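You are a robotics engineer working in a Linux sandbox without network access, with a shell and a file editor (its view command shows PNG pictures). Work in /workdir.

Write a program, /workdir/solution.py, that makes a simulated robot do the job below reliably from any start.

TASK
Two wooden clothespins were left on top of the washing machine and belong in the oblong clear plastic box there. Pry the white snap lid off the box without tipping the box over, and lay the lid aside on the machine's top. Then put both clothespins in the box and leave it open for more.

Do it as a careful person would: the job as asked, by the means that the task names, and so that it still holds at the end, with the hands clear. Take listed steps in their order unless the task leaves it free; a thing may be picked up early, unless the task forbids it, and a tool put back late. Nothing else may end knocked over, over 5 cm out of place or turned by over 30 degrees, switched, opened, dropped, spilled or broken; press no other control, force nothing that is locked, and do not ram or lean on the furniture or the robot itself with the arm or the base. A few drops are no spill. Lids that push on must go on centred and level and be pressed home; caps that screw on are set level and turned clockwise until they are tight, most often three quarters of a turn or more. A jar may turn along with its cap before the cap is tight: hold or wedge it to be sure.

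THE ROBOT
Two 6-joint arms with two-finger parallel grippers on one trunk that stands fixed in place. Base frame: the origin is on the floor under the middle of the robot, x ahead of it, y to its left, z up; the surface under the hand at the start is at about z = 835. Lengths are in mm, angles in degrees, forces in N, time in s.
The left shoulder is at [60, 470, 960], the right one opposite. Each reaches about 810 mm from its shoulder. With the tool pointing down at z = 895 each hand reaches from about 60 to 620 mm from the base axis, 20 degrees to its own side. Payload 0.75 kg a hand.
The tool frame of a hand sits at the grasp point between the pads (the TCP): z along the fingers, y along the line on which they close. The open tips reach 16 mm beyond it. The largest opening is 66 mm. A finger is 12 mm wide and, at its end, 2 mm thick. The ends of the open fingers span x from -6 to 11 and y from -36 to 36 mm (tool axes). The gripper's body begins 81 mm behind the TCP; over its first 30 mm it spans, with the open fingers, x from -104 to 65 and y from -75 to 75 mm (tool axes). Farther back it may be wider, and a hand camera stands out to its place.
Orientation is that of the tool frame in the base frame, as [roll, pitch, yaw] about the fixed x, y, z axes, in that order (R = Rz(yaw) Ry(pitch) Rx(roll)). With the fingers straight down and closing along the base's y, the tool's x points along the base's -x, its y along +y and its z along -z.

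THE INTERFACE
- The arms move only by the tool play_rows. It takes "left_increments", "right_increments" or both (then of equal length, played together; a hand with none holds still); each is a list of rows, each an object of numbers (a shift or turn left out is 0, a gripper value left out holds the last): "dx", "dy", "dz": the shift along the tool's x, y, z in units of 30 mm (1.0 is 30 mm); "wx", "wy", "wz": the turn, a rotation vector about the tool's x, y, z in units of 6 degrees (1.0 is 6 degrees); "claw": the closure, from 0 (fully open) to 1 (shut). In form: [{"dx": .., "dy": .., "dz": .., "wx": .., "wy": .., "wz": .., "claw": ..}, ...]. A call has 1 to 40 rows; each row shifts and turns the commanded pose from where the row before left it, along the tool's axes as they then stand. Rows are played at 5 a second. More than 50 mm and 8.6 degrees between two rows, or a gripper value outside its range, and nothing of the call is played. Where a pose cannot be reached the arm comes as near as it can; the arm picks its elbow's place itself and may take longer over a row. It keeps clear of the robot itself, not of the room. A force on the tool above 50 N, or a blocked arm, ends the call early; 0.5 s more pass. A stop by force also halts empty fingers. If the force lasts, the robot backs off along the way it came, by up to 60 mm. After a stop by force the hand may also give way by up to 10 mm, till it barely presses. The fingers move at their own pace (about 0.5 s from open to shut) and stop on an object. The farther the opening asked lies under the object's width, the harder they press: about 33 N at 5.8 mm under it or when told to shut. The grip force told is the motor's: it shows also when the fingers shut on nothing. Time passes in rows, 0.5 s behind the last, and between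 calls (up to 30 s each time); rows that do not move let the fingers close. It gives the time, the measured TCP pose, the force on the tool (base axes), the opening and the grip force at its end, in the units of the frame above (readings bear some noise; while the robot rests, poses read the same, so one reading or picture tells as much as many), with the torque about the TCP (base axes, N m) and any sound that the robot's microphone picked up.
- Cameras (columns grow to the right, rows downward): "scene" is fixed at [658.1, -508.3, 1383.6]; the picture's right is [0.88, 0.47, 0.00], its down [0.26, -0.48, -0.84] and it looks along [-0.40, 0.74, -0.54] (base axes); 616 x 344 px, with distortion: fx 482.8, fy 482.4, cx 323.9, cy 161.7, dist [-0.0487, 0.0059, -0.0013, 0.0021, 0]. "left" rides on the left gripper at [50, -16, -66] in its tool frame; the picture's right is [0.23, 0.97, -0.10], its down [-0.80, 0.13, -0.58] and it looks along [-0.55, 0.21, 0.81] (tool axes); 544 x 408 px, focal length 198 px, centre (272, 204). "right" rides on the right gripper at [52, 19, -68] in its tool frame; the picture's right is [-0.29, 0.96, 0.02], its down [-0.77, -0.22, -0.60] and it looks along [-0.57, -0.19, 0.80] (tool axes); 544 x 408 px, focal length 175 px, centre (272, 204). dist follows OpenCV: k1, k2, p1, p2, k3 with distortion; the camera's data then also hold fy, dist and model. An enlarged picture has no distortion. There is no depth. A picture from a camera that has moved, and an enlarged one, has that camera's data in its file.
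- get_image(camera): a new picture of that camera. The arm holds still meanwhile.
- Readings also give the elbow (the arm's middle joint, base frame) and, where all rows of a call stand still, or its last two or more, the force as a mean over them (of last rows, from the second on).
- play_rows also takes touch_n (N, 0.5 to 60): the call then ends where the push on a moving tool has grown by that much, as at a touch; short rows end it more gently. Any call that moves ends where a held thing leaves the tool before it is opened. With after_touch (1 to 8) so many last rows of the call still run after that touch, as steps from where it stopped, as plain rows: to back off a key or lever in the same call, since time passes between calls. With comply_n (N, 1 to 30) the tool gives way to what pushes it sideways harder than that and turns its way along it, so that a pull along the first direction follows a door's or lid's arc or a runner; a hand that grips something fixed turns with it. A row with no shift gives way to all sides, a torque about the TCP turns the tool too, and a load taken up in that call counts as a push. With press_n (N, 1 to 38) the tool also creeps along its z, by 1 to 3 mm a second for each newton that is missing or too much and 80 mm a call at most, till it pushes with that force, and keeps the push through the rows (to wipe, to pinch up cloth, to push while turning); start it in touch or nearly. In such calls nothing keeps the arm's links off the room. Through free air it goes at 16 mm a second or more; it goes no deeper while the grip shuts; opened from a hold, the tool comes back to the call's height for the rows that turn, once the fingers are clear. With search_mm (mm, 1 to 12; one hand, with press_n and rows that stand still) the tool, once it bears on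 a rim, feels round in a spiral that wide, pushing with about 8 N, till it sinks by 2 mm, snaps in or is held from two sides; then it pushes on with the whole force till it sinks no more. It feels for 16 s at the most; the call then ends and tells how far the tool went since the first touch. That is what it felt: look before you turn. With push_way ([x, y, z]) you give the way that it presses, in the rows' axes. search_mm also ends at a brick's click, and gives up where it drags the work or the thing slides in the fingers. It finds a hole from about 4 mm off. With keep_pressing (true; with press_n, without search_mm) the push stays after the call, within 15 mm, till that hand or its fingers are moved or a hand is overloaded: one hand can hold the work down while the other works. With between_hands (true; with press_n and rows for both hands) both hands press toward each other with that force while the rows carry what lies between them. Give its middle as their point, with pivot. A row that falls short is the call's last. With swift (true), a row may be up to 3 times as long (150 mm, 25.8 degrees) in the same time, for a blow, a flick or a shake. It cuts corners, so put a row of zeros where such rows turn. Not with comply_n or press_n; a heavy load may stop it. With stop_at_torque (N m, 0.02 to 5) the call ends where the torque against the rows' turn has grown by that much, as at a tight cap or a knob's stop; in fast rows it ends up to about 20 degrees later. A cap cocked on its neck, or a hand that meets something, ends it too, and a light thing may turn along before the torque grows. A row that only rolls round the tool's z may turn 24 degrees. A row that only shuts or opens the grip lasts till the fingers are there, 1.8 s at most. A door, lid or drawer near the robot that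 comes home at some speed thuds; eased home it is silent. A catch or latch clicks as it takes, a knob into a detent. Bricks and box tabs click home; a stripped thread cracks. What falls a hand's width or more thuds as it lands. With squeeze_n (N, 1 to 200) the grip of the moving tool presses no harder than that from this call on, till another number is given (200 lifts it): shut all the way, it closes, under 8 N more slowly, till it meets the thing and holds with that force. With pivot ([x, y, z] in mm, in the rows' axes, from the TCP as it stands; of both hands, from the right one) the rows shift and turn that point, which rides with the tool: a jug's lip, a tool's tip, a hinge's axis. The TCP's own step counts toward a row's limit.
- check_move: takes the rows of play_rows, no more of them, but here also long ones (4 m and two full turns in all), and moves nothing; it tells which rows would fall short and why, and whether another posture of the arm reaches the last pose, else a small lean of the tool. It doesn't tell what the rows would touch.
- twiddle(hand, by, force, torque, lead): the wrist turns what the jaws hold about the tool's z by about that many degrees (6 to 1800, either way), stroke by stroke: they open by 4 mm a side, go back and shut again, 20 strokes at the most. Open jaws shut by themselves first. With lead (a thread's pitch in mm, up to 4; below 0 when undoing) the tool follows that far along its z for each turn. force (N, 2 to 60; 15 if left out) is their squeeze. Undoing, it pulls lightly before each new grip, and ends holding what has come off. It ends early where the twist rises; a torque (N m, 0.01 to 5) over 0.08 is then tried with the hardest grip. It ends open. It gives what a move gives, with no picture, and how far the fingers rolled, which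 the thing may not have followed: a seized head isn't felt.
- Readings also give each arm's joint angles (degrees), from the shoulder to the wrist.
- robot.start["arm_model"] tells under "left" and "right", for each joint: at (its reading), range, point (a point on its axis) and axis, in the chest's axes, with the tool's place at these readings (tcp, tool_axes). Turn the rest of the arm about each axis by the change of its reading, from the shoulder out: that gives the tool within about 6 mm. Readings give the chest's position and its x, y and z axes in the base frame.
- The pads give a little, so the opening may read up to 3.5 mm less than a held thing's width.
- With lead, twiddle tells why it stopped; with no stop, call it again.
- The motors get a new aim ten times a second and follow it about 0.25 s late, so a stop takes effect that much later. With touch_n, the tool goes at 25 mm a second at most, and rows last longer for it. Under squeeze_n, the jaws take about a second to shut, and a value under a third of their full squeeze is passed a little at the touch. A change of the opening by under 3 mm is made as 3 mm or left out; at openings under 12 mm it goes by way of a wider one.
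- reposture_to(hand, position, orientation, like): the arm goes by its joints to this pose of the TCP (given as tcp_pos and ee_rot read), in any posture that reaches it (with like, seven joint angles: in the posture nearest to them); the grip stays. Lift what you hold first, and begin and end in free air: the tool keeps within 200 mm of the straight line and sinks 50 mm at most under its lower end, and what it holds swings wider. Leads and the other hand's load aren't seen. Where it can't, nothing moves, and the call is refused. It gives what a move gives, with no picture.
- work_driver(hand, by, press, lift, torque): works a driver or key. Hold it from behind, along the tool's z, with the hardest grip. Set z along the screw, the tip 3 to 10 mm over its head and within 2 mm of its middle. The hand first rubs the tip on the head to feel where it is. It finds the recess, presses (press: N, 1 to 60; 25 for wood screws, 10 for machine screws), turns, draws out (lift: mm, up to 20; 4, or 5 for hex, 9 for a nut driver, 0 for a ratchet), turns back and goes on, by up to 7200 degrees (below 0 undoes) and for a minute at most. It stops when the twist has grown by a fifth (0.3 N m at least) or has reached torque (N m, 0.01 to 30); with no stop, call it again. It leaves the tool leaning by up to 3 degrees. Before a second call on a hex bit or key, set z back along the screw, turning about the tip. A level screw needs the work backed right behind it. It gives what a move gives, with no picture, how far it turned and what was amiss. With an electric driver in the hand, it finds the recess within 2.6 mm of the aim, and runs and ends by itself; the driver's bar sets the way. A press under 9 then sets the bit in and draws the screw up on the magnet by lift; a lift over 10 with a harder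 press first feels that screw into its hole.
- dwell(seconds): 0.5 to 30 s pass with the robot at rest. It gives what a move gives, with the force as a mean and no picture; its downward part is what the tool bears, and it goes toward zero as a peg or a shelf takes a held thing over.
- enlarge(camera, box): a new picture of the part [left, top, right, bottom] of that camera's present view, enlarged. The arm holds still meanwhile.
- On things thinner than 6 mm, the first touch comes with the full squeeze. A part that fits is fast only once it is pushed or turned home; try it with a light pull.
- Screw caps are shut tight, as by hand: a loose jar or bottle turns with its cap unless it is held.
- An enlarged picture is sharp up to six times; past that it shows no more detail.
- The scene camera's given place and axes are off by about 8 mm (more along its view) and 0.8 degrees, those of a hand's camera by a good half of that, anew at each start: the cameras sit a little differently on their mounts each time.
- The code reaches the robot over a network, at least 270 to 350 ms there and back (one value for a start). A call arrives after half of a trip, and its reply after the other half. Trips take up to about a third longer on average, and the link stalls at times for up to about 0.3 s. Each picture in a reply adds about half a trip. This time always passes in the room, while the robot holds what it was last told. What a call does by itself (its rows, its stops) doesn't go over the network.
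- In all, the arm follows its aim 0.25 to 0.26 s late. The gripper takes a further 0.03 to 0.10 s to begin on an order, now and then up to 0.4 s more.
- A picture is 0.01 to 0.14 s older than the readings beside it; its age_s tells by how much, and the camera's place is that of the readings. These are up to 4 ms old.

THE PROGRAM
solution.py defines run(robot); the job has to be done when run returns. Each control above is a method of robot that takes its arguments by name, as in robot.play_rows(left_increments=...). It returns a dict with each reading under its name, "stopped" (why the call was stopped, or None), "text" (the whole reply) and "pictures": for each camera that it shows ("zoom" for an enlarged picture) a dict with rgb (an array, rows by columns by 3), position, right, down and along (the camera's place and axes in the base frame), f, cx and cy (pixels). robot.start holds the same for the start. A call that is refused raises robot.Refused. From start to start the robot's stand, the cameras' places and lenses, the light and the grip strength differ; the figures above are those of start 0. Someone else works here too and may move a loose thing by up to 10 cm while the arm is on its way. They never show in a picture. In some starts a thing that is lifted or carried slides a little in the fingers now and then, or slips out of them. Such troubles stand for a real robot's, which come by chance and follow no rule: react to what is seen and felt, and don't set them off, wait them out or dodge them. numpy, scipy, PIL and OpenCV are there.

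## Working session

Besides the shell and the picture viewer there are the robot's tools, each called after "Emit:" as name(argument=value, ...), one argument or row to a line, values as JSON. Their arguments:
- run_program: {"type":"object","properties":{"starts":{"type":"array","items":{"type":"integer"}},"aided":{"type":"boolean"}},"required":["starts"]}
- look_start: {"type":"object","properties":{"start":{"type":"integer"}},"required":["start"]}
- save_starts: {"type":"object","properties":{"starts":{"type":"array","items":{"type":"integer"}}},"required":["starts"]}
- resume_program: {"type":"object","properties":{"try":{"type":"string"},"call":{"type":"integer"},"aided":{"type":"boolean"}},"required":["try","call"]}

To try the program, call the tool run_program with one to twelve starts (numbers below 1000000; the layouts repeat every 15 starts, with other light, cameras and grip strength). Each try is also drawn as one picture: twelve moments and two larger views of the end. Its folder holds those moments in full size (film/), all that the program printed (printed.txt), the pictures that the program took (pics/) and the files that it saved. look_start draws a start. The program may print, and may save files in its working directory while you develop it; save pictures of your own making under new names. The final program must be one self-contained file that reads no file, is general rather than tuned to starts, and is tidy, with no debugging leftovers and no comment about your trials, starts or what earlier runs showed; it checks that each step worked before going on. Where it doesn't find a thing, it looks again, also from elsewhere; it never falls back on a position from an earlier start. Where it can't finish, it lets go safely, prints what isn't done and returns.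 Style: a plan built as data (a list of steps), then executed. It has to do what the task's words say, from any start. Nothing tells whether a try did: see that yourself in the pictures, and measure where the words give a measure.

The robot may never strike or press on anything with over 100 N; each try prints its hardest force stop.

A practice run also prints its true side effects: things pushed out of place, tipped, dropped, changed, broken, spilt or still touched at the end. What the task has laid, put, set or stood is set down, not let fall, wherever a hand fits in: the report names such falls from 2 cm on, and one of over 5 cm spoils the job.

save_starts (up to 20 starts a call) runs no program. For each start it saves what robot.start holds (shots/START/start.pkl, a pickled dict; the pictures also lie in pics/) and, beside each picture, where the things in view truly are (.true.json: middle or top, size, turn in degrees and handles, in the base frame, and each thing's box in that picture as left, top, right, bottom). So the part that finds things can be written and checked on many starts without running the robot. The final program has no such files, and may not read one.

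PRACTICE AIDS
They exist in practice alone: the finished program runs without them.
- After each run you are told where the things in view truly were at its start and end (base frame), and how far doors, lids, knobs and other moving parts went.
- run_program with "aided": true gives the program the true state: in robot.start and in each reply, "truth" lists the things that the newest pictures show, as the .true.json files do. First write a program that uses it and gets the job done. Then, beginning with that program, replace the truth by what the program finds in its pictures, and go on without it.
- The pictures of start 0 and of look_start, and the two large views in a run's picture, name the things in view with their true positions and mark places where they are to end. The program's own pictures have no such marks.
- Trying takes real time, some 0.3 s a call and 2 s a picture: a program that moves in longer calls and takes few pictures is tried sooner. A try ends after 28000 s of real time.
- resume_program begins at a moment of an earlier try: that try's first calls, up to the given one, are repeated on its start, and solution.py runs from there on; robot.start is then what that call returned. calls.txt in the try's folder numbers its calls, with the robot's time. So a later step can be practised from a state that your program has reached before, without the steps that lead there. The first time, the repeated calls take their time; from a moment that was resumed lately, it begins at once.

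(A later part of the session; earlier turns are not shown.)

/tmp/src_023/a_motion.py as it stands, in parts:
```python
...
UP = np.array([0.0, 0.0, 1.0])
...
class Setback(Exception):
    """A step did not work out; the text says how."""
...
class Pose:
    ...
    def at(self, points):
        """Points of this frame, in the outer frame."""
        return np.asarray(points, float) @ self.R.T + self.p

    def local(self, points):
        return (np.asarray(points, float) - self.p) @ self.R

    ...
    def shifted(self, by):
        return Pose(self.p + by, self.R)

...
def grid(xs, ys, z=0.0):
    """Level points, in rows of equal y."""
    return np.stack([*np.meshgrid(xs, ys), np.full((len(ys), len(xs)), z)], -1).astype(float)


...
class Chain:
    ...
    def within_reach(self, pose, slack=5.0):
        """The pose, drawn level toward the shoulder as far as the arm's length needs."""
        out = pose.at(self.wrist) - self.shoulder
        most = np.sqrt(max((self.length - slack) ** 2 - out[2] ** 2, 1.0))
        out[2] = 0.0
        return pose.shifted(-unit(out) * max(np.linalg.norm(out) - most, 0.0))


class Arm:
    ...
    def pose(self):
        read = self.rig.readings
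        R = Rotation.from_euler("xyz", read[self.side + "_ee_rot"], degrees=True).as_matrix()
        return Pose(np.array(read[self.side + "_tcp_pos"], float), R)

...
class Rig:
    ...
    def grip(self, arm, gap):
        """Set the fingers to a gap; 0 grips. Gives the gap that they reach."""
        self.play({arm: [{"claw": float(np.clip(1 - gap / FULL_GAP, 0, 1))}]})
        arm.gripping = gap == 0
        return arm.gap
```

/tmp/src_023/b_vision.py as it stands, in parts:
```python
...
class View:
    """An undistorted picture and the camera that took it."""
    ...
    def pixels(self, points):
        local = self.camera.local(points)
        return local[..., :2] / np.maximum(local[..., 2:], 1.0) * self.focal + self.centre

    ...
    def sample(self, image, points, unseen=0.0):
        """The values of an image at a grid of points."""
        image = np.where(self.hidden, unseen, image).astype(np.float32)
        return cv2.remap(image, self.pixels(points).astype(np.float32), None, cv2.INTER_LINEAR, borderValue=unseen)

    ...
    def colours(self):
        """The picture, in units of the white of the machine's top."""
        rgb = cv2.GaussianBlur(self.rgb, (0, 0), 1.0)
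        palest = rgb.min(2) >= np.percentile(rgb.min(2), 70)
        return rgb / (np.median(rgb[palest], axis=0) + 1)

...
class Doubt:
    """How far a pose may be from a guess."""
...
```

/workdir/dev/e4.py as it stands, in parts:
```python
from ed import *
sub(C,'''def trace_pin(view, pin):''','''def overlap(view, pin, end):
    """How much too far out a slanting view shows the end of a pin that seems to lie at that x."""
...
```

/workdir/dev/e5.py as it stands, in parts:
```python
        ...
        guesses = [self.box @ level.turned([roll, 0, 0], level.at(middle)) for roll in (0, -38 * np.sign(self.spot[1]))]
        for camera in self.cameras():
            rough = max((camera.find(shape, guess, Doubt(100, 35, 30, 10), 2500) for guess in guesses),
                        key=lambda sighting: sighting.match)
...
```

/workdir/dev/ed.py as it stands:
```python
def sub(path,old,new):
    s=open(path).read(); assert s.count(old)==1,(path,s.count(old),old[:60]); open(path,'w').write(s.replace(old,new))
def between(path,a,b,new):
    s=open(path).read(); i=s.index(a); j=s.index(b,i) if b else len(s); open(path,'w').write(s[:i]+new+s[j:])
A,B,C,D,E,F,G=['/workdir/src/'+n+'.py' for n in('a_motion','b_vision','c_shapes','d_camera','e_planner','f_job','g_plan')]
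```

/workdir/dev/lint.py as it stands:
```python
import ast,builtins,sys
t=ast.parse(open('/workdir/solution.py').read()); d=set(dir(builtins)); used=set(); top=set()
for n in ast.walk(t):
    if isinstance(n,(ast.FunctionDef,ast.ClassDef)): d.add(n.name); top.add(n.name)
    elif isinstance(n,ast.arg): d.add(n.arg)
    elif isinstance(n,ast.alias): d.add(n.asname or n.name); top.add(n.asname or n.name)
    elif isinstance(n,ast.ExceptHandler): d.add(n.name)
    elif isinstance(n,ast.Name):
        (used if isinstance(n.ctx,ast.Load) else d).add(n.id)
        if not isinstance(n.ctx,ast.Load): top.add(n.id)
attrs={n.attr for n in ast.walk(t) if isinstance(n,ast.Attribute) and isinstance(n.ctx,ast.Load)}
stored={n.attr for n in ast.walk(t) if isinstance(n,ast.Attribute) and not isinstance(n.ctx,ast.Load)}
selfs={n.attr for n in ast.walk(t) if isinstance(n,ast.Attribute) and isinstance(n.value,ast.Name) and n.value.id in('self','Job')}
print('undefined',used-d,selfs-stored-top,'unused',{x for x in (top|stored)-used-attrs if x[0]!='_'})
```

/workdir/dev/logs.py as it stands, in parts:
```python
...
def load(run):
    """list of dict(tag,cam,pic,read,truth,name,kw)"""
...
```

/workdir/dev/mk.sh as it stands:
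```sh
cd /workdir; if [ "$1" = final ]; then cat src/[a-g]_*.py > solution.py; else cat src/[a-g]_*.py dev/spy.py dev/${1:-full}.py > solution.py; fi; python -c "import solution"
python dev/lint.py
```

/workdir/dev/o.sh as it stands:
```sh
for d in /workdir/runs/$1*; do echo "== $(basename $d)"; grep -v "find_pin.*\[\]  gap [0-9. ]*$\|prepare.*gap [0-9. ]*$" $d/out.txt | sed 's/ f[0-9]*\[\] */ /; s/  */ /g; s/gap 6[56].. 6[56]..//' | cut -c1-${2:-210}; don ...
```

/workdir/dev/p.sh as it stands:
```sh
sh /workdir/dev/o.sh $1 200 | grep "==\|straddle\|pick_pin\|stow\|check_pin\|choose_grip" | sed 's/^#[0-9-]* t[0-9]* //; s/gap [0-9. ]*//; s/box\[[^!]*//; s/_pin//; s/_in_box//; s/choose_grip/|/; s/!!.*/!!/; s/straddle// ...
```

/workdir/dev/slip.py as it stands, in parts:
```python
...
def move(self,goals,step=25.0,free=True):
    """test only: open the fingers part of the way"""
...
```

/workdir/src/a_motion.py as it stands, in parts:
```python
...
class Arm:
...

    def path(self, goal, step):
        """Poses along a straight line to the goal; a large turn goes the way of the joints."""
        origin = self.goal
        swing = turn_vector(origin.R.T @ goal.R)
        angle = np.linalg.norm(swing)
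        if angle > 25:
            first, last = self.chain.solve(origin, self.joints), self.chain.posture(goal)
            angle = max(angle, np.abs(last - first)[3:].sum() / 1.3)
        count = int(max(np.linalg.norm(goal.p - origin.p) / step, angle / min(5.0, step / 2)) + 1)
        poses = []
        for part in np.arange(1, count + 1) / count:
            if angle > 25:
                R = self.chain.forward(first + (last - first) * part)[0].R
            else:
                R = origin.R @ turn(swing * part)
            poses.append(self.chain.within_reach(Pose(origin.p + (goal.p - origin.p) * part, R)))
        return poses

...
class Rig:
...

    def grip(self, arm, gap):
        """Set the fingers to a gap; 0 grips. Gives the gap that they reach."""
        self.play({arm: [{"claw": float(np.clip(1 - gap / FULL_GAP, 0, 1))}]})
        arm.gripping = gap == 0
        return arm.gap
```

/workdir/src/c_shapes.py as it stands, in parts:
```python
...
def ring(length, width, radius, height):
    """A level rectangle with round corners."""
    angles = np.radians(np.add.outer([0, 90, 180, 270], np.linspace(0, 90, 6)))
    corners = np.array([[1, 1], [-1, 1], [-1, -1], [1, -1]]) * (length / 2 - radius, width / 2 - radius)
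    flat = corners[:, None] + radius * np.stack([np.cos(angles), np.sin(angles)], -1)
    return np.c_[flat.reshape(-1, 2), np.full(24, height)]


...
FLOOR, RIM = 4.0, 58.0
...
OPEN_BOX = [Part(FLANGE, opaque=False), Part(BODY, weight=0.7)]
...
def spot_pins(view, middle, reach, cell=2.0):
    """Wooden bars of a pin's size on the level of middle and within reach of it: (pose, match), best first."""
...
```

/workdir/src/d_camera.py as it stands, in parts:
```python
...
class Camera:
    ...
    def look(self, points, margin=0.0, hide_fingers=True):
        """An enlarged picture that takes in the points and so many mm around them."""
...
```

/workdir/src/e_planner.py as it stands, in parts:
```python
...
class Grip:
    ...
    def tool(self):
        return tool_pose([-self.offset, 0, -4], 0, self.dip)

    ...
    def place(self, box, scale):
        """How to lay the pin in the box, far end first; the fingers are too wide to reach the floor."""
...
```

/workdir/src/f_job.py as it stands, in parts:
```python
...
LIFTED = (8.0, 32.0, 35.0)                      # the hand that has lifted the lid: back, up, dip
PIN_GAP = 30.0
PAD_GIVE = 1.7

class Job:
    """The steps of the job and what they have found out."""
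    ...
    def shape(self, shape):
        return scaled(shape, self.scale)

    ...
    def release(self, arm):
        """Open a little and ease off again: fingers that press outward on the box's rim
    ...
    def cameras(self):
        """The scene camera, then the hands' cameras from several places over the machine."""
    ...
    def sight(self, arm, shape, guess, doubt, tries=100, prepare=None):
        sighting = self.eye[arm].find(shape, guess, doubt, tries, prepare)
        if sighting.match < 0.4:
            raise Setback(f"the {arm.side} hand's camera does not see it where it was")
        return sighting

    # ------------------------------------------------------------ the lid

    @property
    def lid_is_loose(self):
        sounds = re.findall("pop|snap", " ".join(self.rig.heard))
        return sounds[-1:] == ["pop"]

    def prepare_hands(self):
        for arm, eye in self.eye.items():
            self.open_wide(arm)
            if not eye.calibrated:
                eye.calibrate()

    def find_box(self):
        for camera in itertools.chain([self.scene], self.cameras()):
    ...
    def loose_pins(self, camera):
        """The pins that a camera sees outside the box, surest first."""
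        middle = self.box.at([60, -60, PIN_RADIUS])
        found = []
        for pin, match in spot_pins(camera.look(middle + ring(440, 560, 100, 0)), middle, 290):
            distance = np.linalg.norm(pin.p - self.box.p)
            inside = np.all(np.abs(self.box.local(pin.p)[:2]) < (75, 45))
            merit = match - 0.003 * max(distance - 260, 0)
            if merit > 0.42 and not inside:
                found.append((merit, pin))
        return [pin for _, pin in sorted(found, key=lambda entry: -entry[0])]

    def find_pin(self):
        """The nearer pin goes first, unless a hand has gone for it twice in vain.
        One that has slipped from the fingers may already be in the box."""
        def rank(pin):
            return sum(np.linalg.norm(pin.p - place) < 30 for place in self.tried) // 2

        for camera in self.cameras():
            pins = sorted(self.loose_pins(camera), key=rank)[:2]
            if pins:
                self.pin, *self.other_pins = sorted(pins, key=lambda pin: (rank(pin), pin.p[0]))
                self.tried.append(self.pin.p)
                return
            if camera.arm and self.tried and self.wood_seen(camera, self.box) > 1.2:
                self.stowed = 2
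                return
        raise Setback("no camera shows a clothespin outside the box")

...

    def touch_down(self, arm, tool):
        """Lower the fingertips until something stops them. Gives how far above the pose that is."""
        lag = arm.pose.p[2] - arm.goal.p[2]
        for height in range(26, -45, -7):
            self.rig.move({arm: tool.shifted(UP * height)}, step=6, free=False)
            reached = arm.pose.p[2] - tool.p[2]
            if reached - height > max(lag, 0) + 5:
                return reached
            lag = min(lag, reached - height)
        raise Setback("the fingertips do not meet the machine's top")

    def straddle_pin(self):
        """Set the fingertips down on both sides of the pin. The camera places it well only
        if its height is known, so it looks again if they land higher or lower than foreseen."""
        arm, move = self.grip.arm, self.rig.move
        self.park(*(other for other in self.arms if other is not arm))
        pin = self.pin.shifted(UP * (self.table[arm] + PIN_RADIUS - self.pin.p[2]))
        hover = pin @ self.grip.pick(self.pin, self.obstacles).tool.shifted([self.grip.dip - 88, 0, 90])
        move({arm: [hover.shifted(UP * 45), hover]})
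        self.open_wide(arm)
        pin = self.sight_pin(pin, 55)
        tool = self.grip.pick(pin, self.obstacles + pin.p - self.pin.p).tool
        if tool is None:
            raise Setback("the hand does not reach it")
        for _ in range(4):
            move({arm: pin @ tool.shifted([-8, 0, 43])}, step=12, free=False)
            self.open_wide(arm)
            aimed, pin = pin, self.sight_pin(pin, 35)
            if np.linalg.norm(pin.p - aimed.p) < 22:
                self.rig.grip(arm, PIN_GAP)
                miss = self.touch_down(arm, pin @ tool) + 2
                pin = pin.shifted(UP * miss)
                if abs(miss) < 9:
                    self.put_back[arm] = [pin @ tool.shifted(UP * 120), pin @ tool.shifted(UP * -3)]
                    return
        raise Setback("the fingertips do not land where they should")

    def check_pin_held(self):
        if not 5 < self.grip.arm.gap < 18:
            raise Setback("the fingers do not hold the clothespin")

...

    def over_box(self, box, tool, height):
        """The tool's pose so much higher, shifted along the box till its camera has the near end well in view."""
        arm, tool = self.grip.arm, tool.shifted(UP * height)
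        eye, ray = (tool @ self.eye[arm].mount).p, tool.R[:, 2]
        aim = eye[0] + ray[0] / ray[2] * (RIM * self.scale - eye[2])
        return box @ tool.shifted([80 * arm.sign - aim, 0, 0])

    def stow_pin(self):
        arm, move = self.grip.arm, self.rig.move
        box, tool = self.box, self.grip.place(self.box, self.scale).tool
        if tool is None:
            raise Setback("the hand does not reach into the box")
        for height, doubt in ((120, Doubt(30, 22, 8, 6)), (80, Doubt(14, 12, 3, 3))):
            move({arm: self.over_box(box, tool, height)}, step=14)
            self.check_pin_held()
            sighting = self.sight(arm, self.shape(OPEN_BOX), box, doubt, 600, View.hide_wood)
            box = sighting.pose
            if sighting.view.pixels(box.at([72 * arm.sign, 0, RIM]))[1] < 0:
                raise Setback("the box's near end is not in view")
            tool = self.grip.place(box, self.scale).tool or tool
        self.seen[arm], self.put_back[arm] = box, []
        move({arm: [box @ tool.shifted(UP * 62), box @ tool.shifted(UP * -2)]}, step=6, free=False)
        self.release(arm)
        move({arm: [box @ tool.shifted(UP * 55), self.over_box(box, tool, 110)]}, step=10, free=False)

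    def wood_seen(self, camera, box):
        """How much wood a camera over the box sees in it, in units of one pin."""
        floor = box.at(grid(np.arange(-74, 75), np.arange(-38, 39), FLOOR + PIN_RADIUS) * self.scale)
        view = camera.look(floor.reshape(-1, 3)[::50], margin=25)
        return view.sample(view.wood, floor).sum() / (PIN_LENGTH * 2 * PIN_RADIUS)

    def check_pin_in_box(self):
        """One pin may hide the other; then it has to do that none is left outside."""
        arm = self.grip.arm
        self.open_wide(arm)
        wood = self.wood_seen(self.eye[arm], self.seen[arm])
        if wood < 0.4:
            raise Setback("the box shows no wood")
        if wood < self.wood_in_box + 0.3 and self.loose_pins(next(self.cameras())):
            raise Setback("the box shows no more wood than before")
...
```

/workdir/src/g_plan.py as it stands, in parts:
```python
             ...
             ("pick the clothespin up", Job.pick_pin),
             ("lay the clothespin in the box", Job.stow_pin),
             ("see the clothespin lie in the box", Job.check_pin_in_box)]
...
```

```bash
cd /workdir/dev && cp -r ../src /tmp/src_025 && cat > e1.py <<'EOF'
from ed import *
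sub(C,'''def overlap(view, pin, end):''','''def gleam(view, pin):
    """How bright a bar's lit side is against its surroundings; that tells wood from a brown shadow."""
    red = view.sample(view.colours[..., 0], pin.at(grid(np.arange(-45, 46), np.arange(-25, 26))))
    return np.percentile(red[20:31], 85) / (np.percentile(red, 65) + 0.01)


def overlap(view, pin, end):''')
between(F,'''        found = []
        for pin, match in spot_pins(camera.look(middle''','''            if merit > 0.42''','''        view, found = camera.look(middle + ring(440, 560, 100, 0)), []
        for pin, match in spot_pins(view, middle, 290):
            distance = np.linalg.norm(pin.p - self.box.p)
            inside = np.all(np.abs(self.box.local(pin.p)[:2]) < (75, 45))
            merit = match - 0.003 * max(distance - 260, 0) - 3 * max(0.6 - gleam(view, pin), 0)
''')
between(F,'''    def touch_down(''','''    def straddle_pin''','''    def touch_down(self, arm, tool):
        """Lower the fingertips until something stops them. Gives how far above the pose that is.
        Friction also stops a stretched arm for a while, so each new try at a pin presses a little more."""
        press = min(8 + 4 * self.tries_at(self.pin), 20)
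        lag, reached = arm.pose.p[2] - arm.goal.p[2], arm.pose.p[2] - tool.p[2]
        for height in range(24, -55, -6):
            self.rig.move({arm: tool.shifted(UP * height)}, step=6, free=False)
            before, reached = reached, arm.pose.p[2] - tool.p[2]
            if reached - height > max(lag, 0) + (press if before - reached < 1.5 else 20):
                return reached
            lag = min(lag, reached - height)
        raise Setback("the fingertips do not meet the machine's top")

''')
between(F,'''    def find_pin(self):''','''        for camera in self.cameras():
            pins = sorted''','''    def tries_at(self, pin):
        return sum(np.linalg.norm(pin.p - place) < 30 for place in self.tried)

    def find_pin(self):
        """The nearer pin goes first, unless a hand has gone for it twice in vain.
        One that has slipped from the fingers may already be in the box."""
        def rank(pin):
            return self.tries_at(pin) // 2

''')
EOF
python e1.py; cat > t_touch.py <<'EOF'
import pickle,glob,numpy as np,sys
for run in sorted(glob.glob('/workdir/runs/'+sys.argv[1])):
    L=pickle.load(open(run+'/log.pkl','rb')); s=''; last=None
    for name,kw,tag,d in L:
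        if tag=='straddle_pin' and name=='play_rows':
            for side in('left','right'):
                if 24<d[side+'_finger_gap']<35: s+=f" {side[0] if last!=side else ''}{d[side+'_tcp_pos'][2]-800:.1f}"; last=side; break
            else:
                if last: s+=' |'
                last=None
    print(run[-12:],s)
EOF
python t_touch.py '025*'
```

```text
025_start101  l112.1 96.1 88.4 80.8 74.2 73.4 | l108.4 95.5 88.0 81.1 74.2 71.4 71.2 | l107.1 93.5 87.6 80.6 73.6 71.6 | l103.4 96.8 90.2 82.6 75.9 71.2 70.9 | r120.5 103.6 89.1 83.3 79.5 79.1 | l111.5 96.8 90.1 83.1 76.4 71.1 70.9
025_start102  l92.5 75.7 69.3 64.6 56.7 55.5 | l93.3 79.9 80.0 112.0 | l119.3 108.3 103.9 98.6 91.7 84.2 80.2 | l96.4 78.6 79.1 114.9 | l118.6 112.7 147.0 | l91.1 80.5 80.3 115.5 | l117.2 102.9 100.3 94.6 88.4 81.1 80.1
025_start103  l105.2 87.2 80.8 74.5 67.2 61.8 61.4 | l103.3 88.8 81.4 74.3 67.6 61.5 61.4 | l103.4 87.7 81.6 73.6 67.1 65.2 | l104.6 85.7 81.0 74.6 68.3 65.1 | l105.9 89.2 83.0 76.0 68.8 61.5 61.4
025_start104  l119.8 104.2 97.6 90.5 83.1 76.9 74.3 | l122.2 105.8 99.1 93.0 86.1 79.1 71.1 65.2 64.8 104.2 | l105.5 93.5 90.1 83.2 75.8 69.7 64.7
025_start105  l108.7 91.7 86.6 79.6 72.5 65.7 64.7 | l109.8 92.7 86.1 79.8 72.8 67.1 65.1
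025_start106  l104.3 87.7 81.0 74.3 67.3 61.7 61.5 | l105.6 88.6 82.2 74.2 67.0 61.8 60.4
025_start107  r110.7 93.8 93.2 126.6 | r135.5 118.4 112.6 101.2 96.4 88.3 81.4 81.4 81.5 115.8 | r125.2 110.5 103.7 93.8 91.5 84.1 81.3 | r107.2 96.5 91.7 86.0 114.5 | r123.3 102.5 97.8 93.3 85.6 83.7 79.2 78.9 | r111.1 99.6 125.2 | r132.8 129.5 121.8 115.0 109.8 105.8 | r99.7 99.7 95.9 124.5 | r129.4 113.1 111.2 107.2 102.0 100.2 96.4 | r115.8 102.8 95.8 90.2 118.2 | r122.4 103.9 96.7 89.9 83.0 81.7 80.4 76.0 75.0 104.3 | r108.0 89.5 85.3 82.7 81.8 77.0 75.0 | r117.5 100.3 93.6 90.7 84.2 80.3 102.0 | r107.3 101.3 98.0 95.8 92.8 114.7 | r115.5 113.2 107.4 103.1 97.8 96.8 96.1
025_start108  r115.5 100.5 98.3 134.2 | r139.0 120.3 112.4 104.1 97.0 92.4 86.9 83.2 73.0 72.5 72.1 106.3 | r111.6 100.2 103.6 141.1 | r143.8 125.7 116.2 109.7 107.2 98.4 93.3 85.6 78.8 78.0 72.3 72.4 277.7 163.1 | r120.2 100.8 99.0 129.7 | r135.6 118.4 110.6 102.4 94.5 88.4 84.3 81.2 72.8 72.4 72.4 102.7 | r108.0 101.2 99.1 129.2 | r132.2 123.5 114.0 106.3 100.9 92.1 83.4 75.1 72.9 72.3 72.4 276.2 168.4 | r113.2 95.4 93.1 87.2 78.8 74.3 74.3 | r115.1 97.3 97.8 127.1 | r131.3 120.8 109.4 102.2 96.7 90.4 81.9 73.5 71.9 72.0 72.0 101.6 | r106.0 98.2 88.0 81.0 74.1 72.0 72.1
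```

```bash
cd /workdir/dev && cat > e2.py <<'EOF'
from ed import *
between(F,'''    def over_box(self''','''    def wood_seen''','''    def over_box(self, box, tool, height):
        """The tool's pose so much higher, shifted along the box till its camera has the near end well in view."""
        arm, tool = self.grip.arm, tool.shifted(UP * height)
        eye, ray = (tool @ self.eye[arm].mount).p, tool.R[:, 2]
        aim = eye[0] + ray[0] / ray[2] * (RIM * self.scale - eye[2])
        return box @ tool.shifted([(55 + height / 3) * arm.sign - aim, 0, 0])

    def place_in(self, box):
        """The tool's pose, in the box's frame, for letting go of the pin."""
        tool = self.grip.place(box, self.scale).tool or self.grip.place(self.box, self.scale).tool
        if tool is None:
            raise Setback("the hand does not reach into the box")
        return tool

    def carry_pin(self):
        """Take the pin over the box, until the hand's camera twice sees the box in one place."""
        arm, box = self.grip.arm, self.box
        height, doubt = 145, Doubt(45, 30, 8, 6)
        for _ in range(5):
            self.rig.move({arm: self.over_box(box, self.place_in(box), height)}, step=14)
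            self.check_pin_held()
            sighting = self.sight(arm, self.shape(OPEN_BOX), box, doubt, 900, View.hide_wood)
            strayed, box = np.linalg.norm(sighting.pose.p - box.p), sighting.pose
            end_in_view = sighting.view.pixels(box.at([72 * arm.sign, 0, RIM]))[1] > 0
            if height < 100 and end_in_view and strayed < 15:
                self.seen[arm] = box
                return
            height, doubt = 85, Doubt(20, 16, 4, 4)
        raise Setback("the hand's camera does not show where the box is")

    def stow_pin(self):
        arm, move = self.grip.arm, self.rig.move
        box, self.put_back[arm] = self.seen[arm], []
        tool = self.place_in(box)
        move({arm: [box @ tool.shifted(UP * 62), box @ tool.shifted(UP * -2)]}, step=6, free=False)
        self.release(arm)
        move({arm: [box @ tool.shifted(UP * 55), self.over_box(box, tool, 110)]}, step=10, free=False)

''')
sub(G,'''             ("lay the clothespin in the box", Job.stow_pin),''','''             ("carry the clothespin over the box", Job.carry_pin),
             ("lay the clothespin in the box", Job.stow_pin),''')
EOF
python e2.py; cd ..; sed -i 's/pick_pin\\|stow/pick_pin\\|carry\\|stow/' dev/p.sh; sh dev/mk.sh
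```

```text
undefined set() set() unused {'time', 'thing'}
```

Emit:
run_program(
  starts=[101,103,104,107,108],
  aided=true,
)

```text
start 101: the program ran to its end; ended at 192 s after 86 calls; force stops 0; side effects: none; picture: runs/026_start101/film.png
truly, at the start (base frame, mm): food box middle [451.0, -56.0, 883.0], turned 96.0 degrees; wooden clothespin middle [472.0, 119.0, 861.0], turned 96.0 degrees; wooden clothespin middle [545.0, 130.0, 861.0], turned -173.0 degrees; lid middle [451.0, -56.0, 911.0], turned 96.0 degrees; washing machine program dial middle [324.0, -45.0, 780.0], turned to -0.0 degrees (shut 0.0, open 315.0); washing machine soap drawer middle [396.0, 144.0, 774.0], slid to 0.0 (shut 0.0, open 200.0); washing machine power button middle [349.0, -198.0, 764.0], slid to -0.0 (shut 0.0, open 2.0); washing machine start button middle [361.0, -303.0, 764.0], slid to -0.0 (shut 0.0, open 2.0)
truly, at the end (base frame, mm): food box middle [452.0, -59.0, 883.0], turned 95.0 degrees; wooden clothespin middle [458.0, -72.0, 865.0], turned 108.0 degrees; food box top [452.0, -59.0, 858.0], turned 95.0 degrees; wooden clothespin middle [435.0, -70.0, 865.0], turned 98.0 degrees; washing machine power button middle [349.0, -198.0, 764.0], slid to -0.0 (shut 0.0, open 2.0); washing machine start button middle [361.0, -303.0, 764.0], slid to -0.0 (shut 0.0, open 2.0); washing machine soap drawer middle [396.0, 144.0, 774.0], slid to 0.0 (shut 0.0, open 200.0); washing machine program dial middle [324.0, -45.0, 780.0], turned to -0.0 degrees (shut 0.0, open 315.0); lid middle [584.0, -95.0, 872.0], turned 96.0 degrees; tumble dryer program dial middle [236.0, 579.0, 780.0], turned to -0.0 degrees (shut 0.0, open 315.0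)
truly, parts that move: washing machine program dial turns from 0 (shut) to 315 (open) degrees: -0 at the start, -0 to -0 on the way, -0 at the end; washing machine soap drawer slides from 0 (shut) to 200 (open) mm: 0 at the start, 0 to 0 on the way, 0 at the end; washing machine power button slides from 0 (shut) to 2 (open) mm: -0 at the start, -0 to -0 on the way, -0 at the end; washing machine start button slides from 0 (shut) to 2 (open) mm: -0 at the start, -0 to -0 on the way, -0 at the end; tumble dryer program dial turns from 0 (shut) to 315 (open) degrees: -0 at the start, -0 to -0 on the way, -0 at the end
Done: the lid lies aside and both clothespins are in the box.

start 103: the program ran to its end; ended at 211 s after 94 calls; force stops 0; side effects: none; picture: runs/026_start103/film.png
truly, at the start (base frame, mm): food box middle [461.0, -64.0, 875.0], turned 96.0 degrees; wooden clothespin middle [482.0, 112.0, 853.0], turned 96.0 degrees; wooden clothespin middle [580.0, 114.0, 853.0], turned 173.0 degrees; lid middle [461.0, -64.0, 903.0], turned 96.0 degrees; washing machine program dial middle [335.0, -53.0, 773.0], turned to -0.0 degrees (shut 0.0, open 315.0); washing machine soap drawer middle [405.0, 136.0, 766.0], slid to 0.0 (shut 0.0, open 200.0); washing machine power button middle [360.0, -206.0, 757.0], slid to -0.0 (shut 0.0, open 2.0); tumble dryer start button middle [281.0, 313.0, 757.0], slid to -0.0 (shut 0.0, open 2.0)
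truly, at the end (base frame, mm): food box middle [459.0, -63.0, 875.0], turned 97.0 degrees; wooden clothespin middle [473.0, -74.0, 857.0], turned 103.0 degrees; food box top [459.0, -63.0, 850.0], turned 97.0 degrees; wooden clothespin middle [442.0, -67.0, 857.0], turned 88.0 degrees; washing machine power button middle [360.0, -206.0, 757.0], slid to -0.0 (shut 0.0, open 2.0); washing machine soap drawer middle [405.0, 136.0, 766.0], slid to 0.0 (shut 0.0, open 200.0); washing machine program dial middle [335.0, -53.0, 773.0], turned to -0.0 degrees (shut 0.0, open 315.0); tumble dryer program dial middle [244.0, 571.0, 773.0], turned to -0.0 degrees (shut 0.0, open 315.0)
truly, parts that move: washing machine program dial turns from 0 (shut) to 315 (open) degrees: -0 at the start, -0 to -0 on the way, -0 at the end; washing machine soap drawer slides from 0 (shut) to 200 (open) mm: 0 at the start, 0 to 0 on the way, 0 at the end; washing machine power button slides from 0 (shut) to 2 (open) mm: -0 at the start, -0 to -0 on the way, -0 at the end; tumble dryer start button slides from 0 (shut) to 2 (open) mm: -0 at the start, -0 to -0 on the way, -0 at the end; washing machine start button slides from 0 (shut) to 2 (open) mm: -0 at the start, -0 to -0 on the way, -0 at the end; washing machine drum turns from 0 (shut) to 120 (open) degrees: -0 at the start, -0 to -0 on the way, -0 at the end; tumble dryer program dial turns from 0 (shut) to 315 (open) degrees: -0 at the start, -0 to -0 on the way, -0 at the end
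Could not set the fingers down around the clothespin: the hand's camera does not see it where it was.
Done: the lid lies aside and both clothespins are in the box.

start 104: the program ran to its end; ended at 542 s after 244 calls; force stops 7, the hardest at 68 N; side effects: none; picture: runs/026_start104/film.png
truly, at the start (base frame, mm): food box middle [477.0, -41.0, 879.0], turned 94.0 degrees; wooden clothespin middle [504.0, 134.0, 857.0], turned 94.0 degrees; wooden clothespin middle [579.0, 147.0, 857.0], turned -180.0 degrees; lid middle [477.0, -41.0, 907.0], turned 94.0 degrees; washing machine program dial middle [351.0, -25.0, 776.0], turned to -0.0 degrees (shut 0.0, open 315.0); washing machine soap drawer middle [429.0, 162.0, 770.0], slid to 0.0 (shut 0.0, open 200.0)
truly, at the end (base frame, mm): food box middle [474.0, -40.0, 879.0], turned 97.0 degrees; wooden clothespin middle [403.0, 197.0, 857.0], turned 80.0 degrees; food box top [474.0, -40.0, 854.0], turned 97.0 degrees; wooden clothespin middle [468.0, -57.0, 861.0], turned 98.0 degrees; washing machine start button middle [378.0, -284.0, 760.0], slid to -0.0 (shut 0.0, open 2.0); washing machine power button middle [370.0, -179.0, 760.0], slid to -0.0 (shut 0.0, open 2.0); washing machine soap drawer middle [429.0, 162.0, 770.0], slid to 0.0 (shut 0.0, open 200.0); washing machine program dial middle [351.0, -25.0, 776.0], turned to -0.0 degrees (shut 0.0, open 315.0)
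truly, parts that move: washing machine program dial turns from 0 (shut) to 315 (open) degrees: -0 at the start, -0 to -0 on the way, -0 at the end; washing machine soap drawer slides from 0 (shut) to 200 (open) mm: 0 at the start, 0 to 0 on the way, 0 at the end; washing machine power button slides from 0 (shut) to 2 (open) mm: -0 at the start, -0 to -0 on the way, -0 at the end; washing machine start button slides from 0 (shut) to 2 (open) mm: -0 at the start, -0 to -0 on the way, -0 at the end; tumble dryer program dial turns from 0 (shut) to 315 (open) degrees: -0 at the start, -0 to -0 on the way, -0 at the end
Could not set the fingers down around the clothespin: the hand's camera does not see it where it was.
Could not pick the clothespin up: a move ended early (stopped in row 1 (left hand): the force on the tool passed its limit at 65 N (the readings are from after the stop); the commanded pose is now the measured one).
Could not pick the clothespin up: a move ended early (stopped in row 1 (left hand): the force on the tool passed its limit at 67 N (the readings are from after the stop); the commanded pose is now the measured one).
Could not pick the clothespin up: the fingers do not hold the clothespin.
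Could not pick the clothespin up: a move ended early (stopped in row 1 (left hand): the force on the tool passed its limit at 63 N (the readings are from after the stop); the commanded pose is now the measured one).
Could not pick the clothespin up: a move ended early (stopped in row 1 (left hand): the force on the tool passed its limit at 62 N (the readings are from after the stop); the commanded pose is now the measured one).
Could not set the fingers down around the clothespin: a move ended early (stopped in row 2 (left hand): the force on the tool passed its limit at 62 N (the readings are from after the stop); the commanded pose is now the measured one).
Could not pick the clothespin up: a move ended early (stopped in row 1 (left hand): the force on the tool passed its limit at 67 N (the readings are from after the stop); the commanded pose is now the measured one).
Could not pick the clothespin up: a move ended early (stopped in row 1 (left hand): the force on the tool passed its limit at 68 N (the readings are from after the stop); the commanded pose is now the measured one).
Not done: second clothespin in the box.

start 107: the program ran to its end; ended at 261 s after 133 calls; force stops 0; side effects: none; picture: runs/026_start107/film.png
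truly, at the start (base frame, mm): food box middle [434.0, -131.0, 887.0], turned 85.0 degrees; wooden clothespin middle [488.0, 38.0, 864.0], turned 85.0 degrees; wooden clothespin middle [573.0, 15.0, 864.0], turned -179.0 degrees; lid middle [434.0, -131.0, 915.0], turned 85.0 degrees; washing machine power button middle [308.0, -251.0, 768.0], slid to -0.0 (shut 0.0, open 2.0); washing machine soap drawer middle [418.0, 77.0, 777.0], slid to 0.0 (shut 0.0, open 200.0); washing machine program dial middle [312.0, -96.0, 784.0], turned to -0.0 degrees (shut 0.0, open 315.0); washing machine start button middle [300.0, -356.0, 768.0], slid to -0.0 (shut 0.0, open 2.0)
truly, at the end (base frame, mm): food box middle [434.0, -132.0, 887.0], turned 84.0 degrees; wooden clothespin middle [437.0, -135.0, 868.0], turned 84.0 degrees; food box top [434.0, -132.0, 861.0], turned 84.0 degrees; wooden clothespin middle [436.0, -133.0, 881.0], turned -97.0 degrees; washing machine power button middle [308.0, -251.0, 768.0], slid to -0.0 (shut 0.0, open 2.0); washing machine start button middle [300.0, -356.0, 768.0], slid to -0.0 (shut 0.0, open 2.0); washing machine program dial middle [312.0, -96.0, 784.0], turned to -0.0 degrees (shut 0.0, open 315.0); lid middle [546.0, -282.0, 875.0], turned 88.0 degrees; washing machine soap drawer middle [418.0, 77.0, 777.0], slid to 0.0 (shut 0.0, open 200.0); tumble dryer program dial middle [343.0, 534.0, 784.0], turned to -0.0 degrees (shut 0.0, open 315.0)
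truly, parts that move: washing machine power button slides from 0 (shut) to 2 (open) mm: -0 at the start, -0 to -0 on the way, -0 at the end; washing machine soap drawer slides from 0 (shut) to 200 (open) mm: 0 at the start, 0 to 0 on the way, 0 at the end; washing machine program dial turns from 0 (shut) to 315 (open) degrees: -0 at the start, -0 to -0 on the way, -0 at the end; washing machine start button slides from 0 (shut) to 2 (open) mm: -0 at the start, -0 to -0 on the way, -0 at the end; tumble dryer start button slides from 0 (shut) to 2 (open) mm: -0 at the start, -0 to -0 on the way, -0 at the end; hot tap turns from 0 (shut) to 85 (open) degrees: 0 at the start, 0 to 0 on the way, 0 at the end; tumble dryer program dial turns from 0 (shut) to 315 (open) degrees: -0 at the start, -0 to -0 on the way, -0 at the end
Done: the lid lies aside and both clothespins are in the box.

start 108: the program ran to its end; ended at 259 s after 127 calls; force stops 0; side effects: none; picture: runs/026_start108/film.png
truly, at the start (base frame, mm): food box middle [430.0, -175.0, 885.0], turned 84.0 degrees; wooden clothespin middle [487.0, -8.0, 862.0], turned 84.0 degrees; wooden clothespin middle [584.0, -25.0, 862.0], turned 179.0 degrees; lid middle [430.0, -175.0, 914.0], turned 84.0 degrees; tumble dryer program dial middle [352.0, 491.0, 782.0], turned to -0.0 degrees (shut 0.0, open 315.0); washing machine program dial middle [308.0, -138.0, 782.0], turned to -0.0 degrees (shut 0.0, open 315.0); tumble dryer power button middle [344.0, 336.0, 766.0], slid to -0.0 (shut 0.0, open 2.0); hand towel middle [613.0, 461.0, 867.0], its own corners [[742.0, 346.0, 858.0], [745.0, 354.0, 865.0], [749.0, 361.0, 871.0], [728.0, 347.0, 875.0]], 26% lying open
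truly, at the end (base frame, mm): food box middle [431.0, -173.0, 885.0], turned 83.0 degrees; wooden clothespin middle [433.0, -163.0, 866.0], turned 79.0 degrees; food box top [431.0, -173.0, 859.0], turned 83.0 degrees; wooden clothespin middle [431.0, -163.0, 880.0], turned -99.0 degrees; washing machine power button middle [301.0, -293.0, 766.0], slid to -0.0 (shut 0.0, open 2.0); washing machine program dial middle [308.0, -138.0, 782.0], turned to -0.0 degrees (shut 0.0, open 315.0); tumble dryer start button middle [334.0, 231.0, 766.0], slid to -0.0 (shut 0.0, open 2.0); washing machine start button middle [290.0, -398.0, 766.0], slid to -0.0 (shut 0.0, open 2.0); lid middle [545.0, -252.0, 874.0], turned 83.0 degrees; tumble dryer program dial middle [352.0, 491.0, 782.0], turned to -0.0 degrees (shut 0.0, open 315.0); washing machine soap drawer middle [418.0, 32.0, 775.0], slid to 0.0 (shut 0.0, open 200.0)
truly, parts that move: tumble dryer program dial turns from 0 (shut) to 315 (open) degrees: -0 at the start, -0 to -0 on the way, -0 at the end; washing machine program dial turns from 0 (shut) to 315 (open) degrees: -0 at the start, -0 to -0 on the way, -0 at the end; tumble dryer power button slides from 0 (shut) to 2 (open) mm: -0 at the start, -0 to -0 on the way, -0 at the end; washing machine power button slides from 0 (shut) to 2 (open) mm: -0 at the start, -0 to -0 on the way, -0 at the end; washing machine start button slides from 0 (shut) to 2 (open) mm: -0 at the start, -0 to -0 on the way, -0 at the end; washing machine soap drawer slides from 0 (shut) to 200 (open) mm: 0 at the start, 0 to 0 on the way, 0 at the end; tumble dryer start button slides from 0 (shut) to 2 (open) mm: -0 at the start, -0 to -0 on the way, -0 at the end
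Done: the lid lies aside and both clothespins are in the box.
```

```bash
cd /workdir; sh dev/p.sh 026; sh dev/o.sh 026_start104 230 | tail -48 | head -30; cd dev; cat > t_touch.py <<'EOF'
import pickle,glob,numpy as np,sys
for run in sorted(glob.glob('/workdir/runs/'+sys.argv[1])):
    L=pickle.load(open(run+'/log.pkl','rb')); s=''; last=None
    for name,kw,tag,d in L:
        if tag=='straddle_pin' and name=='play_rows':
            for side in('left','right'):
                if 24<d[side+'_finger_gap']<35: s+=f" {side[0] if last!=side else ''}{d[side+'_tcp_pos'][2]-800:.1f}({d[side+'_ft_force'][2]:.0f})"; last=side; break
            else:
                if last: s+=' |'
                last=None
    print(run[-12:],s[:1100])
EOF
python t_touch.py '026*'
```

```text
== 026_start101 | left 44 30 2 18 f14[89, 127] =4.0 pick overh=30.0 carry f16[0.56, 0.57] stow check wood_=0.8 | left 48 30 0 15 f20[110, 118] =2.84 pick overh=24.0 carry f22[0.55, 0.58] stow check wood_=1.77 
== 026_start103 | left 48 30 0 15 f14[99, 110] =-0.31 pick overh=20.0 carry f16[0.7, 0.7] stow check wood_=0.92 | left 48 30 0 15 f20[116] !! | left 48 30 0 15 f23[118, 118] =4.0 pick overh=27.0 carry f25[0.7, 0.7] stow check wood_=1.74 
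== 026_start104 | left 52 30 0 12 f14[110] !! | left 52 30 0 12 f17[115, 119] =-1.83 pick !! | left 52 30 0 12 f21[115, 119] =-1.63 pick !! | left 57 30 0 11 f25[89, 88] =-4.0 pick !! | left 57 30 0 12 f29[89, 88, 102] =-13.0 =-2.6 pick overh=18.0 carry f32[0.67, 0.66] stow check wood_=0.9 | left 72 30 0 9 f36[103, 105] =-8.0 pick !! | left 64 30 0 9 f40[109, 110] =-6.0 pick !! | left 64 30 0 9 f44[110, 112] !! | left 57 30 0 11 f48[112, 117] =-2.9 pick !! | left 57 30 0 11 f52[114, 118] =-2.7 pick !! 
== 026_start107 | right 80 16 11 6 f16[107, 111, 88, 99] =21.0 =-13.0 =-2.1 pick overh=39.0 carry f20[0.68, 0.72] stow check wood_=0.96 | right 72 16 7 7 f24[112, 112, 103] =8.0 =-2.0 pick overh=39.0 carry f27[0.78, 0.66] stow check wood_=1.31 
== 026_start108 | right 88 30 0 7 f20[103, 105] =-0.26 pick overh=24.0 carry f22[0.62, 0.71] stow check wood_=0.89 | right 72 30 1 6 f26[108, 108] =1.58 pick overh=20.0 carry f28[0.69, 0.65] stow check wood_=1.22 
#31-34 t87 straddle_pin f14[110]  box[475,-40,879]y94t0 pin[455,214,857]y95t0 pin[579,147,857]y-180t0 !! the hand's camera does not see it where it was
#36-37 t96 find_open_box f15[0.86, 0.64]  
#38-38 t96 find_pin  
#39-38 t96 choose_grip left 52 30 0 12  
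#39-51 t125 straddle_pin f17[115, 119] touch=-1.83 gap 31.8 66.0 
#52-52 t126 pick_pin gap 25.0 66.0 box[475,-40,879]y94t0 pin[444,210,857]y91t0 pin[579,147,857]y-180t0 !! a move ended early (stopped in row 1 (left hand): the force on the tool passed its limit at 65 N (the readings are from afte
#55-56 t142 find_open_box f19[0.86, 0.63] gap 25.5 66.0 
#57-57 t142 find_pin gap 25.5 66.0 
#58-57 t142 choose_grip left 52 30 0 12 gap 25.5 66.0 
#58-71 t172 straddle_pin f21[115, 119] touch=-1.63 gap 33.1 66.0 
#72-72 t174 pick_pin gap 29.3 66.0 box[475,-40,879]y94t0 pin[431,205,857]y87t0 pin[579,147,857]y-180t0 !! a move ended early (stopped in row 1 (left hand): the force on the tool passed its limit at 67 N (the readings are from afte
#75-76 t190 find_open_box f23[0.85, 0.63] gap 29.4 66.0 
#77-77 t190 find_pin gap 29.4 66.0 
#78-77 t190 choose_grip left 57 30 0 11 gap 29.4 66.0 
#78-91 t217 straddle_pin f25[89, 88] touch=-4.0 gap 30.7 66.0 
#92-92 t218 pick_pin gap 0.0 66.0 box[475,-40,879]y94t0 pin[431,205,857]y87t0 pin[586,140,857]y-179t1 !! the fingers do not hold the clothespin
#96-97 t226 find_open_box f27[0.86, 0.64] gap 5.6 66.0 
#98-98 t226 find_pin gap 5.6 66.0 
#99-98 t226 choose_grip left 57 30 0 12 gap 5.6 66.0 
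#99-127 t273 straddle_pin f29[89, 88, 102] touch=-13.0 touch=-2.6 gap 26.9 66.0 
#128-130 t278 pick_pin overh=18.0 gap 12.4 66.0 box[475,-40,879]y94t0 pin[431,205,857]y87t0 pin[590,141,966]y-179t3 
#131-134 t290 carry_pin f32[0.67, 0.66] gap 12.4 66.0 
#135-138 t304 stow_pin gap 17.2 66.0 box[474,-40,879]y97t0 pin[431,205,857]y87t0 pin[468,-57,861]y98t0 
#139-140 t306 check_pin_in_box wood_=0.9  
#141-143 t310 find_open_box f34[0.86, 0.63]  
#144-144 t310 find_pin  
#145-144 t310 choose_grip left 72 30 0 9  
#145-158 t340 straddle_pin f36[103, 105] touch=-8.0 gap 33.0 66.0 
#159-159 t341 pick_pin gap 12.5 66.0 box[474,-40,879]y97t0 pin[423,201,858]y84t5 pin[468,-57,861]y98t0 !! a move ended early (stopped in row 1 (left hand): the force on the tool passed its limit at 63 N (the readings are from afte
#162-163 t356 find_open_box f38[0.84, 0.61] gap 23.6 66.0 
026_start101  l110.9(5) 92.8(5) 86.8(6) 80.4(5) 74.1(6) 72.8(10) 72.5(17) 72.2(22) | l110.1(4) 90.8(5) 86.3(6) 80.7(7) 74.3(5) 71.6(9) 71.4(14) 71.2(19)
026_start103  l102.0(3) 86.4(2) 80.2(6) 74.0(5) 68.1(4) 61.8(5) 61.6(12) 61.5(17) 61.5(22) | l105.9(3) 85.9(3) 79.8(6) 73.6(5) 68.1(5) 66.0(9) 65.8(17) 65.5(21)
026_start104  l119.4(6) 103.3(5) 96.9(6) 91.8(7) 84.2(6) 78.3(6) 75.0(9) 75.2(19) 75.3(27) 168.7(6) | l120.6(6) 100.7(6) 94.5(6) 87.2(6) 82.6(6) 75.9(6) 75.2(17) 75.4(27) 75.5(34) 164.5(7) | l121.4(6) 102.2(4) 97.8(6) 90.6(6) 85.1(6) 79.1(7) 74.3(6) 74.2(13) 73.8(17) | l119.3(5) 102.1(7) 96.9(7) 89.8(7) 82.4(6) 77.4(7) 72.1(5) 66.0(6) 65.1(12) 64.9(18) 64.8(24) 96.9(-8) | l98.5(-8) 88.3(-1) 83.4(6) 77.2(6) 71.2(6) 66.7(5) 64.8(11) 64.6(16) 64.3(24) 64.2(29) | l120.0(7) 102.8(7) 96.4(7) 90.4(6) 83.9(7) 77.7(6) 71.7(7) 71.0(18) 71.1(28) 71.1(37) | l122.2(5) 106.4(7) 100.8(6) 93.9(7) 86.9(7) 80.9(7) 75.0(6) 72.9(14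) 73.0(22) 72.8(33) | l119.6(3) 102.0(6) 95.6(7) 89.8(6) 84.2(6) 80.3(7) 73.1(5) 72.9(18) 73.0(27) 73.3(37) 73.5(-2) 277.4(-10) 168.5(6) | l119.6(6) 102.6(6) 96.9(6) 90.7(6) 84.2(7) 78.3(6) 74.7(10) 74.6(19) 74.6(31) 74.8(40) 165.6(7) | l119.9(6) 101.9(6) 95.9(6) 90.1(6) 83.6(5) 77.3(6) 74.6(13) 74.7(22) 75.0(30) 75.0(43)
026_start107  r108.2(3) 95.7(-2) 94.4(5) 89.2(12) 89.0(18) 123.1(-8) | r127.1(2) 104.9(2) 100.1(2) 97.3(2) 90.7(-2) 82.1(3) 77.7(6) 77.7(8) 77.7(17) 77.8(19) 77.6(22) 113.0(-9) | r117.3(-7) 106.4(-4) 96.4(5) 93.9(5) 88.9(6) 84.0(5) 79.1(6) 77.4(16) 77.5(20) | r110.5(-2) 95.4(-1) 91.2(7) 84.5(5) 78.6(6) 75.9(14) 75.9(17) 103.5(-8) | r109.1(-1) 103.2(6) 97.9(7) 94.9(6) 88.4(6) 82.1(6) 76.1(6) 75.8(16) 75.9(20)
026_start108  r114.7(6) 100.2(-4) 85.4(-2) 79.0(2) 76.8(3) 72.3(4) 72.6(-4) 72.5(9) 72.5(20) | r112.5(5) 91.8(-1) 84.9(4) 78.0(4) 74.1(11) 74.2(16) 74.2(20) 74.2(22)
```

```bash
cd /workdir/dev; cat > t_touch2.py <<'EOF'
import pickle,glob,numpy as np,sys
for run in sorted(glob.glob('/workdir/runs/02[0-6]_start*')):
    try: L=pickle.load(open(run+'/log.pkl','rb'))
    except Exception: continue
    seqs=[]; cur=[]
    for name,kw,tag,d in L:
        if tag=='straddle_pin' and name=='play_rows':
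            for side in('left','right'):
                if 24<d[side+'_finger_gap']<35:
                    z=d[side+'_tcp_pos'][2]
                    if cur and z>cur[-1][0]+8: seqs.append(cur); cur=[]
                    cur.append((z,d[side+'_ft_force'][2],side)); break
            else:
                if cur: seqs.append(cur); cur=[]
    if cur: seqs.append(cur)
    free=[]; stuck=[]
    for s in seqs:
        for i in range(1,len(s)-1):
            if s[i][0]-s[-1][0]>4:
                (free if s[i-1][0]-s[i][0]>2 else stuck).append(s[i][1])
    if free: print(run[-12:],s[0][2],'free max %.0f med %.0f'%(max(free),np.median(free)),'stuck',stuck, end=' ; ')
EOF
python t_touch2.py; echo; python t_touch.py '025_start107'
```

```text
/022_start16 left free max 5 med 5 stuck [] ; /022_start17 right free max 7 med 4 stuck [4.0] ; /022_start19 left free max 7 med 6 stuck [] ; /022_start20 left free max 7 med 6 stuck [] ; /022_start21 left free max 7 med 6 stuck [] ; /022_start22 left free max 7 med 6 stuck [] ; /022_start23 left free max 7 med 6 stuck [] ; /022_start24 left free max 7 med 6 stuck [-0.4] ; /023_start12 left free max 6 med 6 stuck [] ; /023_start17 left free max 7 med 6 stuck [] ; /023_start20 left free max 8 med 6 stuck [] ; /023_start21 left free max 5 med 3 stuck [] ; /023_start25 left free max 6 med 5 stuck [] ; s/024_start0 left free max 7 med 6 stuck [] ; /024_start16 left free max 6 med 5 stuck [] ; /024_start19 left free max 6 med 6 stuck [] ; s/024_start5 left free max 7 med 6 stuck [] ; 025_start101 left free max 6 med 6 stuck [] ; 025_start102 left free max 7 med 5 stuck [] ; 025_start103 left free max 6 med 5 stuck [] ; 025_start104 left free max 7 med 6 stuck [] ; 025_start105 left free max 7 med 6 stuck [] ; 025_start106 left free max 7 med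 6 stuck [] ; 025_start107 right free max 5 med 1 stuck [4.2, 2.6, -5.3, 1.9, 9.4] ; 025_start108 right free max 6 med 2 stuck [5.6] ; 026_start101 left free max 7 med 5 stuck [] ; 026_start103 left free max 6 med 5 stuck [] ; 026_start104 left free max 7 med 6 stuck [] ; 026_start107 right free max 7 med 5 stuck [5.3] ; 026_start108 right free max 4 med 1 stuck [] ; 
025_start107  r110.7(2) 93.8(-1) 93.2(6) 126.6(-8) | r135.5(-7) 118.4(-3) 112.6(2) 101.2(-1) 96.4(0) 88.3(-0) 81.4(7) 81.4(7) 81.5(14) 115.8(-8) | r125.2(2) 110.5(-3) 103.7(4) 93.8(-2) 91.5(-1) 84.1(3) 81.3(12) | r107.2(4) 96.5(1) 91.7(4) 86.0(5) 114.5(-9) | r123.3(-9) 102.5(1) 97.8(-3) 93.3(4) 85.6(3) 83.7(4) 79.2(2) 78.9(6) | r111.1(0) 99.6(6) 125.2(-9) | r132.8(-1) 129.5(-2) 121.8(4) 115.0(5) 109.8(6) 105.8(6) | r99.7(0) 99.7(3) 95.9(7) 124.5(-9) | r129.4(-9) 113.1(1) 111.2(3) 107.2(4) 102.0(3) 100.2(5) 96.4(6) | r115.8(6) 102.8(5) 95.8(2) 90.2(6) 118.2(-8) | r122.4(-4) 103.9(-1) 96.7(-0) 89.9(-0) 83.0(-0) 81.7(-5) 80.4(2) 76.0(3) 75.0(12) 104.3(-8) | r108.0(-1) 89.5(-1) 85.3(1) 82.7(5) 81.8(9) 77.0(4) 75.0(12) | r117.5(4) 100.3(4) 93.6(4) 90.7(5) 84.2(5) 80.3(9) 102.0(-9) | r107.3(-2) 101.3(1) 98.0(2) 95.8(2) 92.8(3) 114.7(-8) | r115.5(-7) 113.2(0) 107.4(0) 103.1(1) 97.8(3) 96.8(3) 96.1(5)
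```

```bash
cd /workdir/dev && grep -n "def ease\|def force\|def carry_pin\|def gleam" ../src/*.py; cat > e3.py <<'EOF'
from ed import *
sub(A,'''    def path(self, goal, step):''','''    @property
    def force(self):
        return np.array(self.rig.readings[self.side + "_ft_force"], float)

    def path(self, goal, step):''')
sub(A,'''    def grip(self, arm, gap):''','''    def ease(self, arm, pose):
        """Take the command of an arm that presses on something back to that pose, without lifting the arm."""
        arm.goal = arm.chain.within_reach(pose)
        self.move({arm: pose}, free=False)

    def grip(self, arm, gap):''')
between(F,'''    def touch_down(''','''    def straddle_pin''','''    def touch_down(self, arm, tool):
        """Lower the fingertips until something stops them. Gives how far above the pose that is.
        Friction reads like a light touch, so each new try at a pin asks for a firmer one."""
        touch = min(8 + 4 * self.tries_at(self.pin), FIRM_TOUCH)
        reached = arm.pose.p[2] - tool.p[2]
        for height in range(24, -55, -6):
            self.rig.move({arm: tool.shifted(UP * height)}, step=6, free=False)
            before, reached = reached, arm.pose.p[2] - tool.p[2]
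            if arm.force[2] > (touch if before - reached < 2 else FIRM_TOUCH) or reached - height > 26:
                self.rig.ease(arm, tool.shifted(UP * max(height, reached - 5)))
                return reached
        raise Setback("the fingertips do not meet the machine's top")

''')
sub(F,'''PIN_GAP = 30.0
''','''PIN_GAP, LEANING_PIN_GAP = 40.0, 30.0
FIRM_TOUCH = 19.0                               # N
''')
sub(F,'''self.rig.grip(arm, PIN_GAP)''','''self.rig.grip(arm, PIN_GAP if abs(tool.R[2, 1]) < 0.3 else LEANING_PIN_GAP)''')
EOF
python e3.py; sed -i 's/24<d\[side+._finger_gap.\]<35/24<d[side+"_finger_gap"]<45/' t_touch.py t_touch2.py; cd ..; sh dev/mk.sh
```

```text
../src/c_shapes.py:67:def gleam(view, pin):
../src/f_job.py:462:    def carry_pin(self):
undefined set() set() unused {'thing', 'time'}
```

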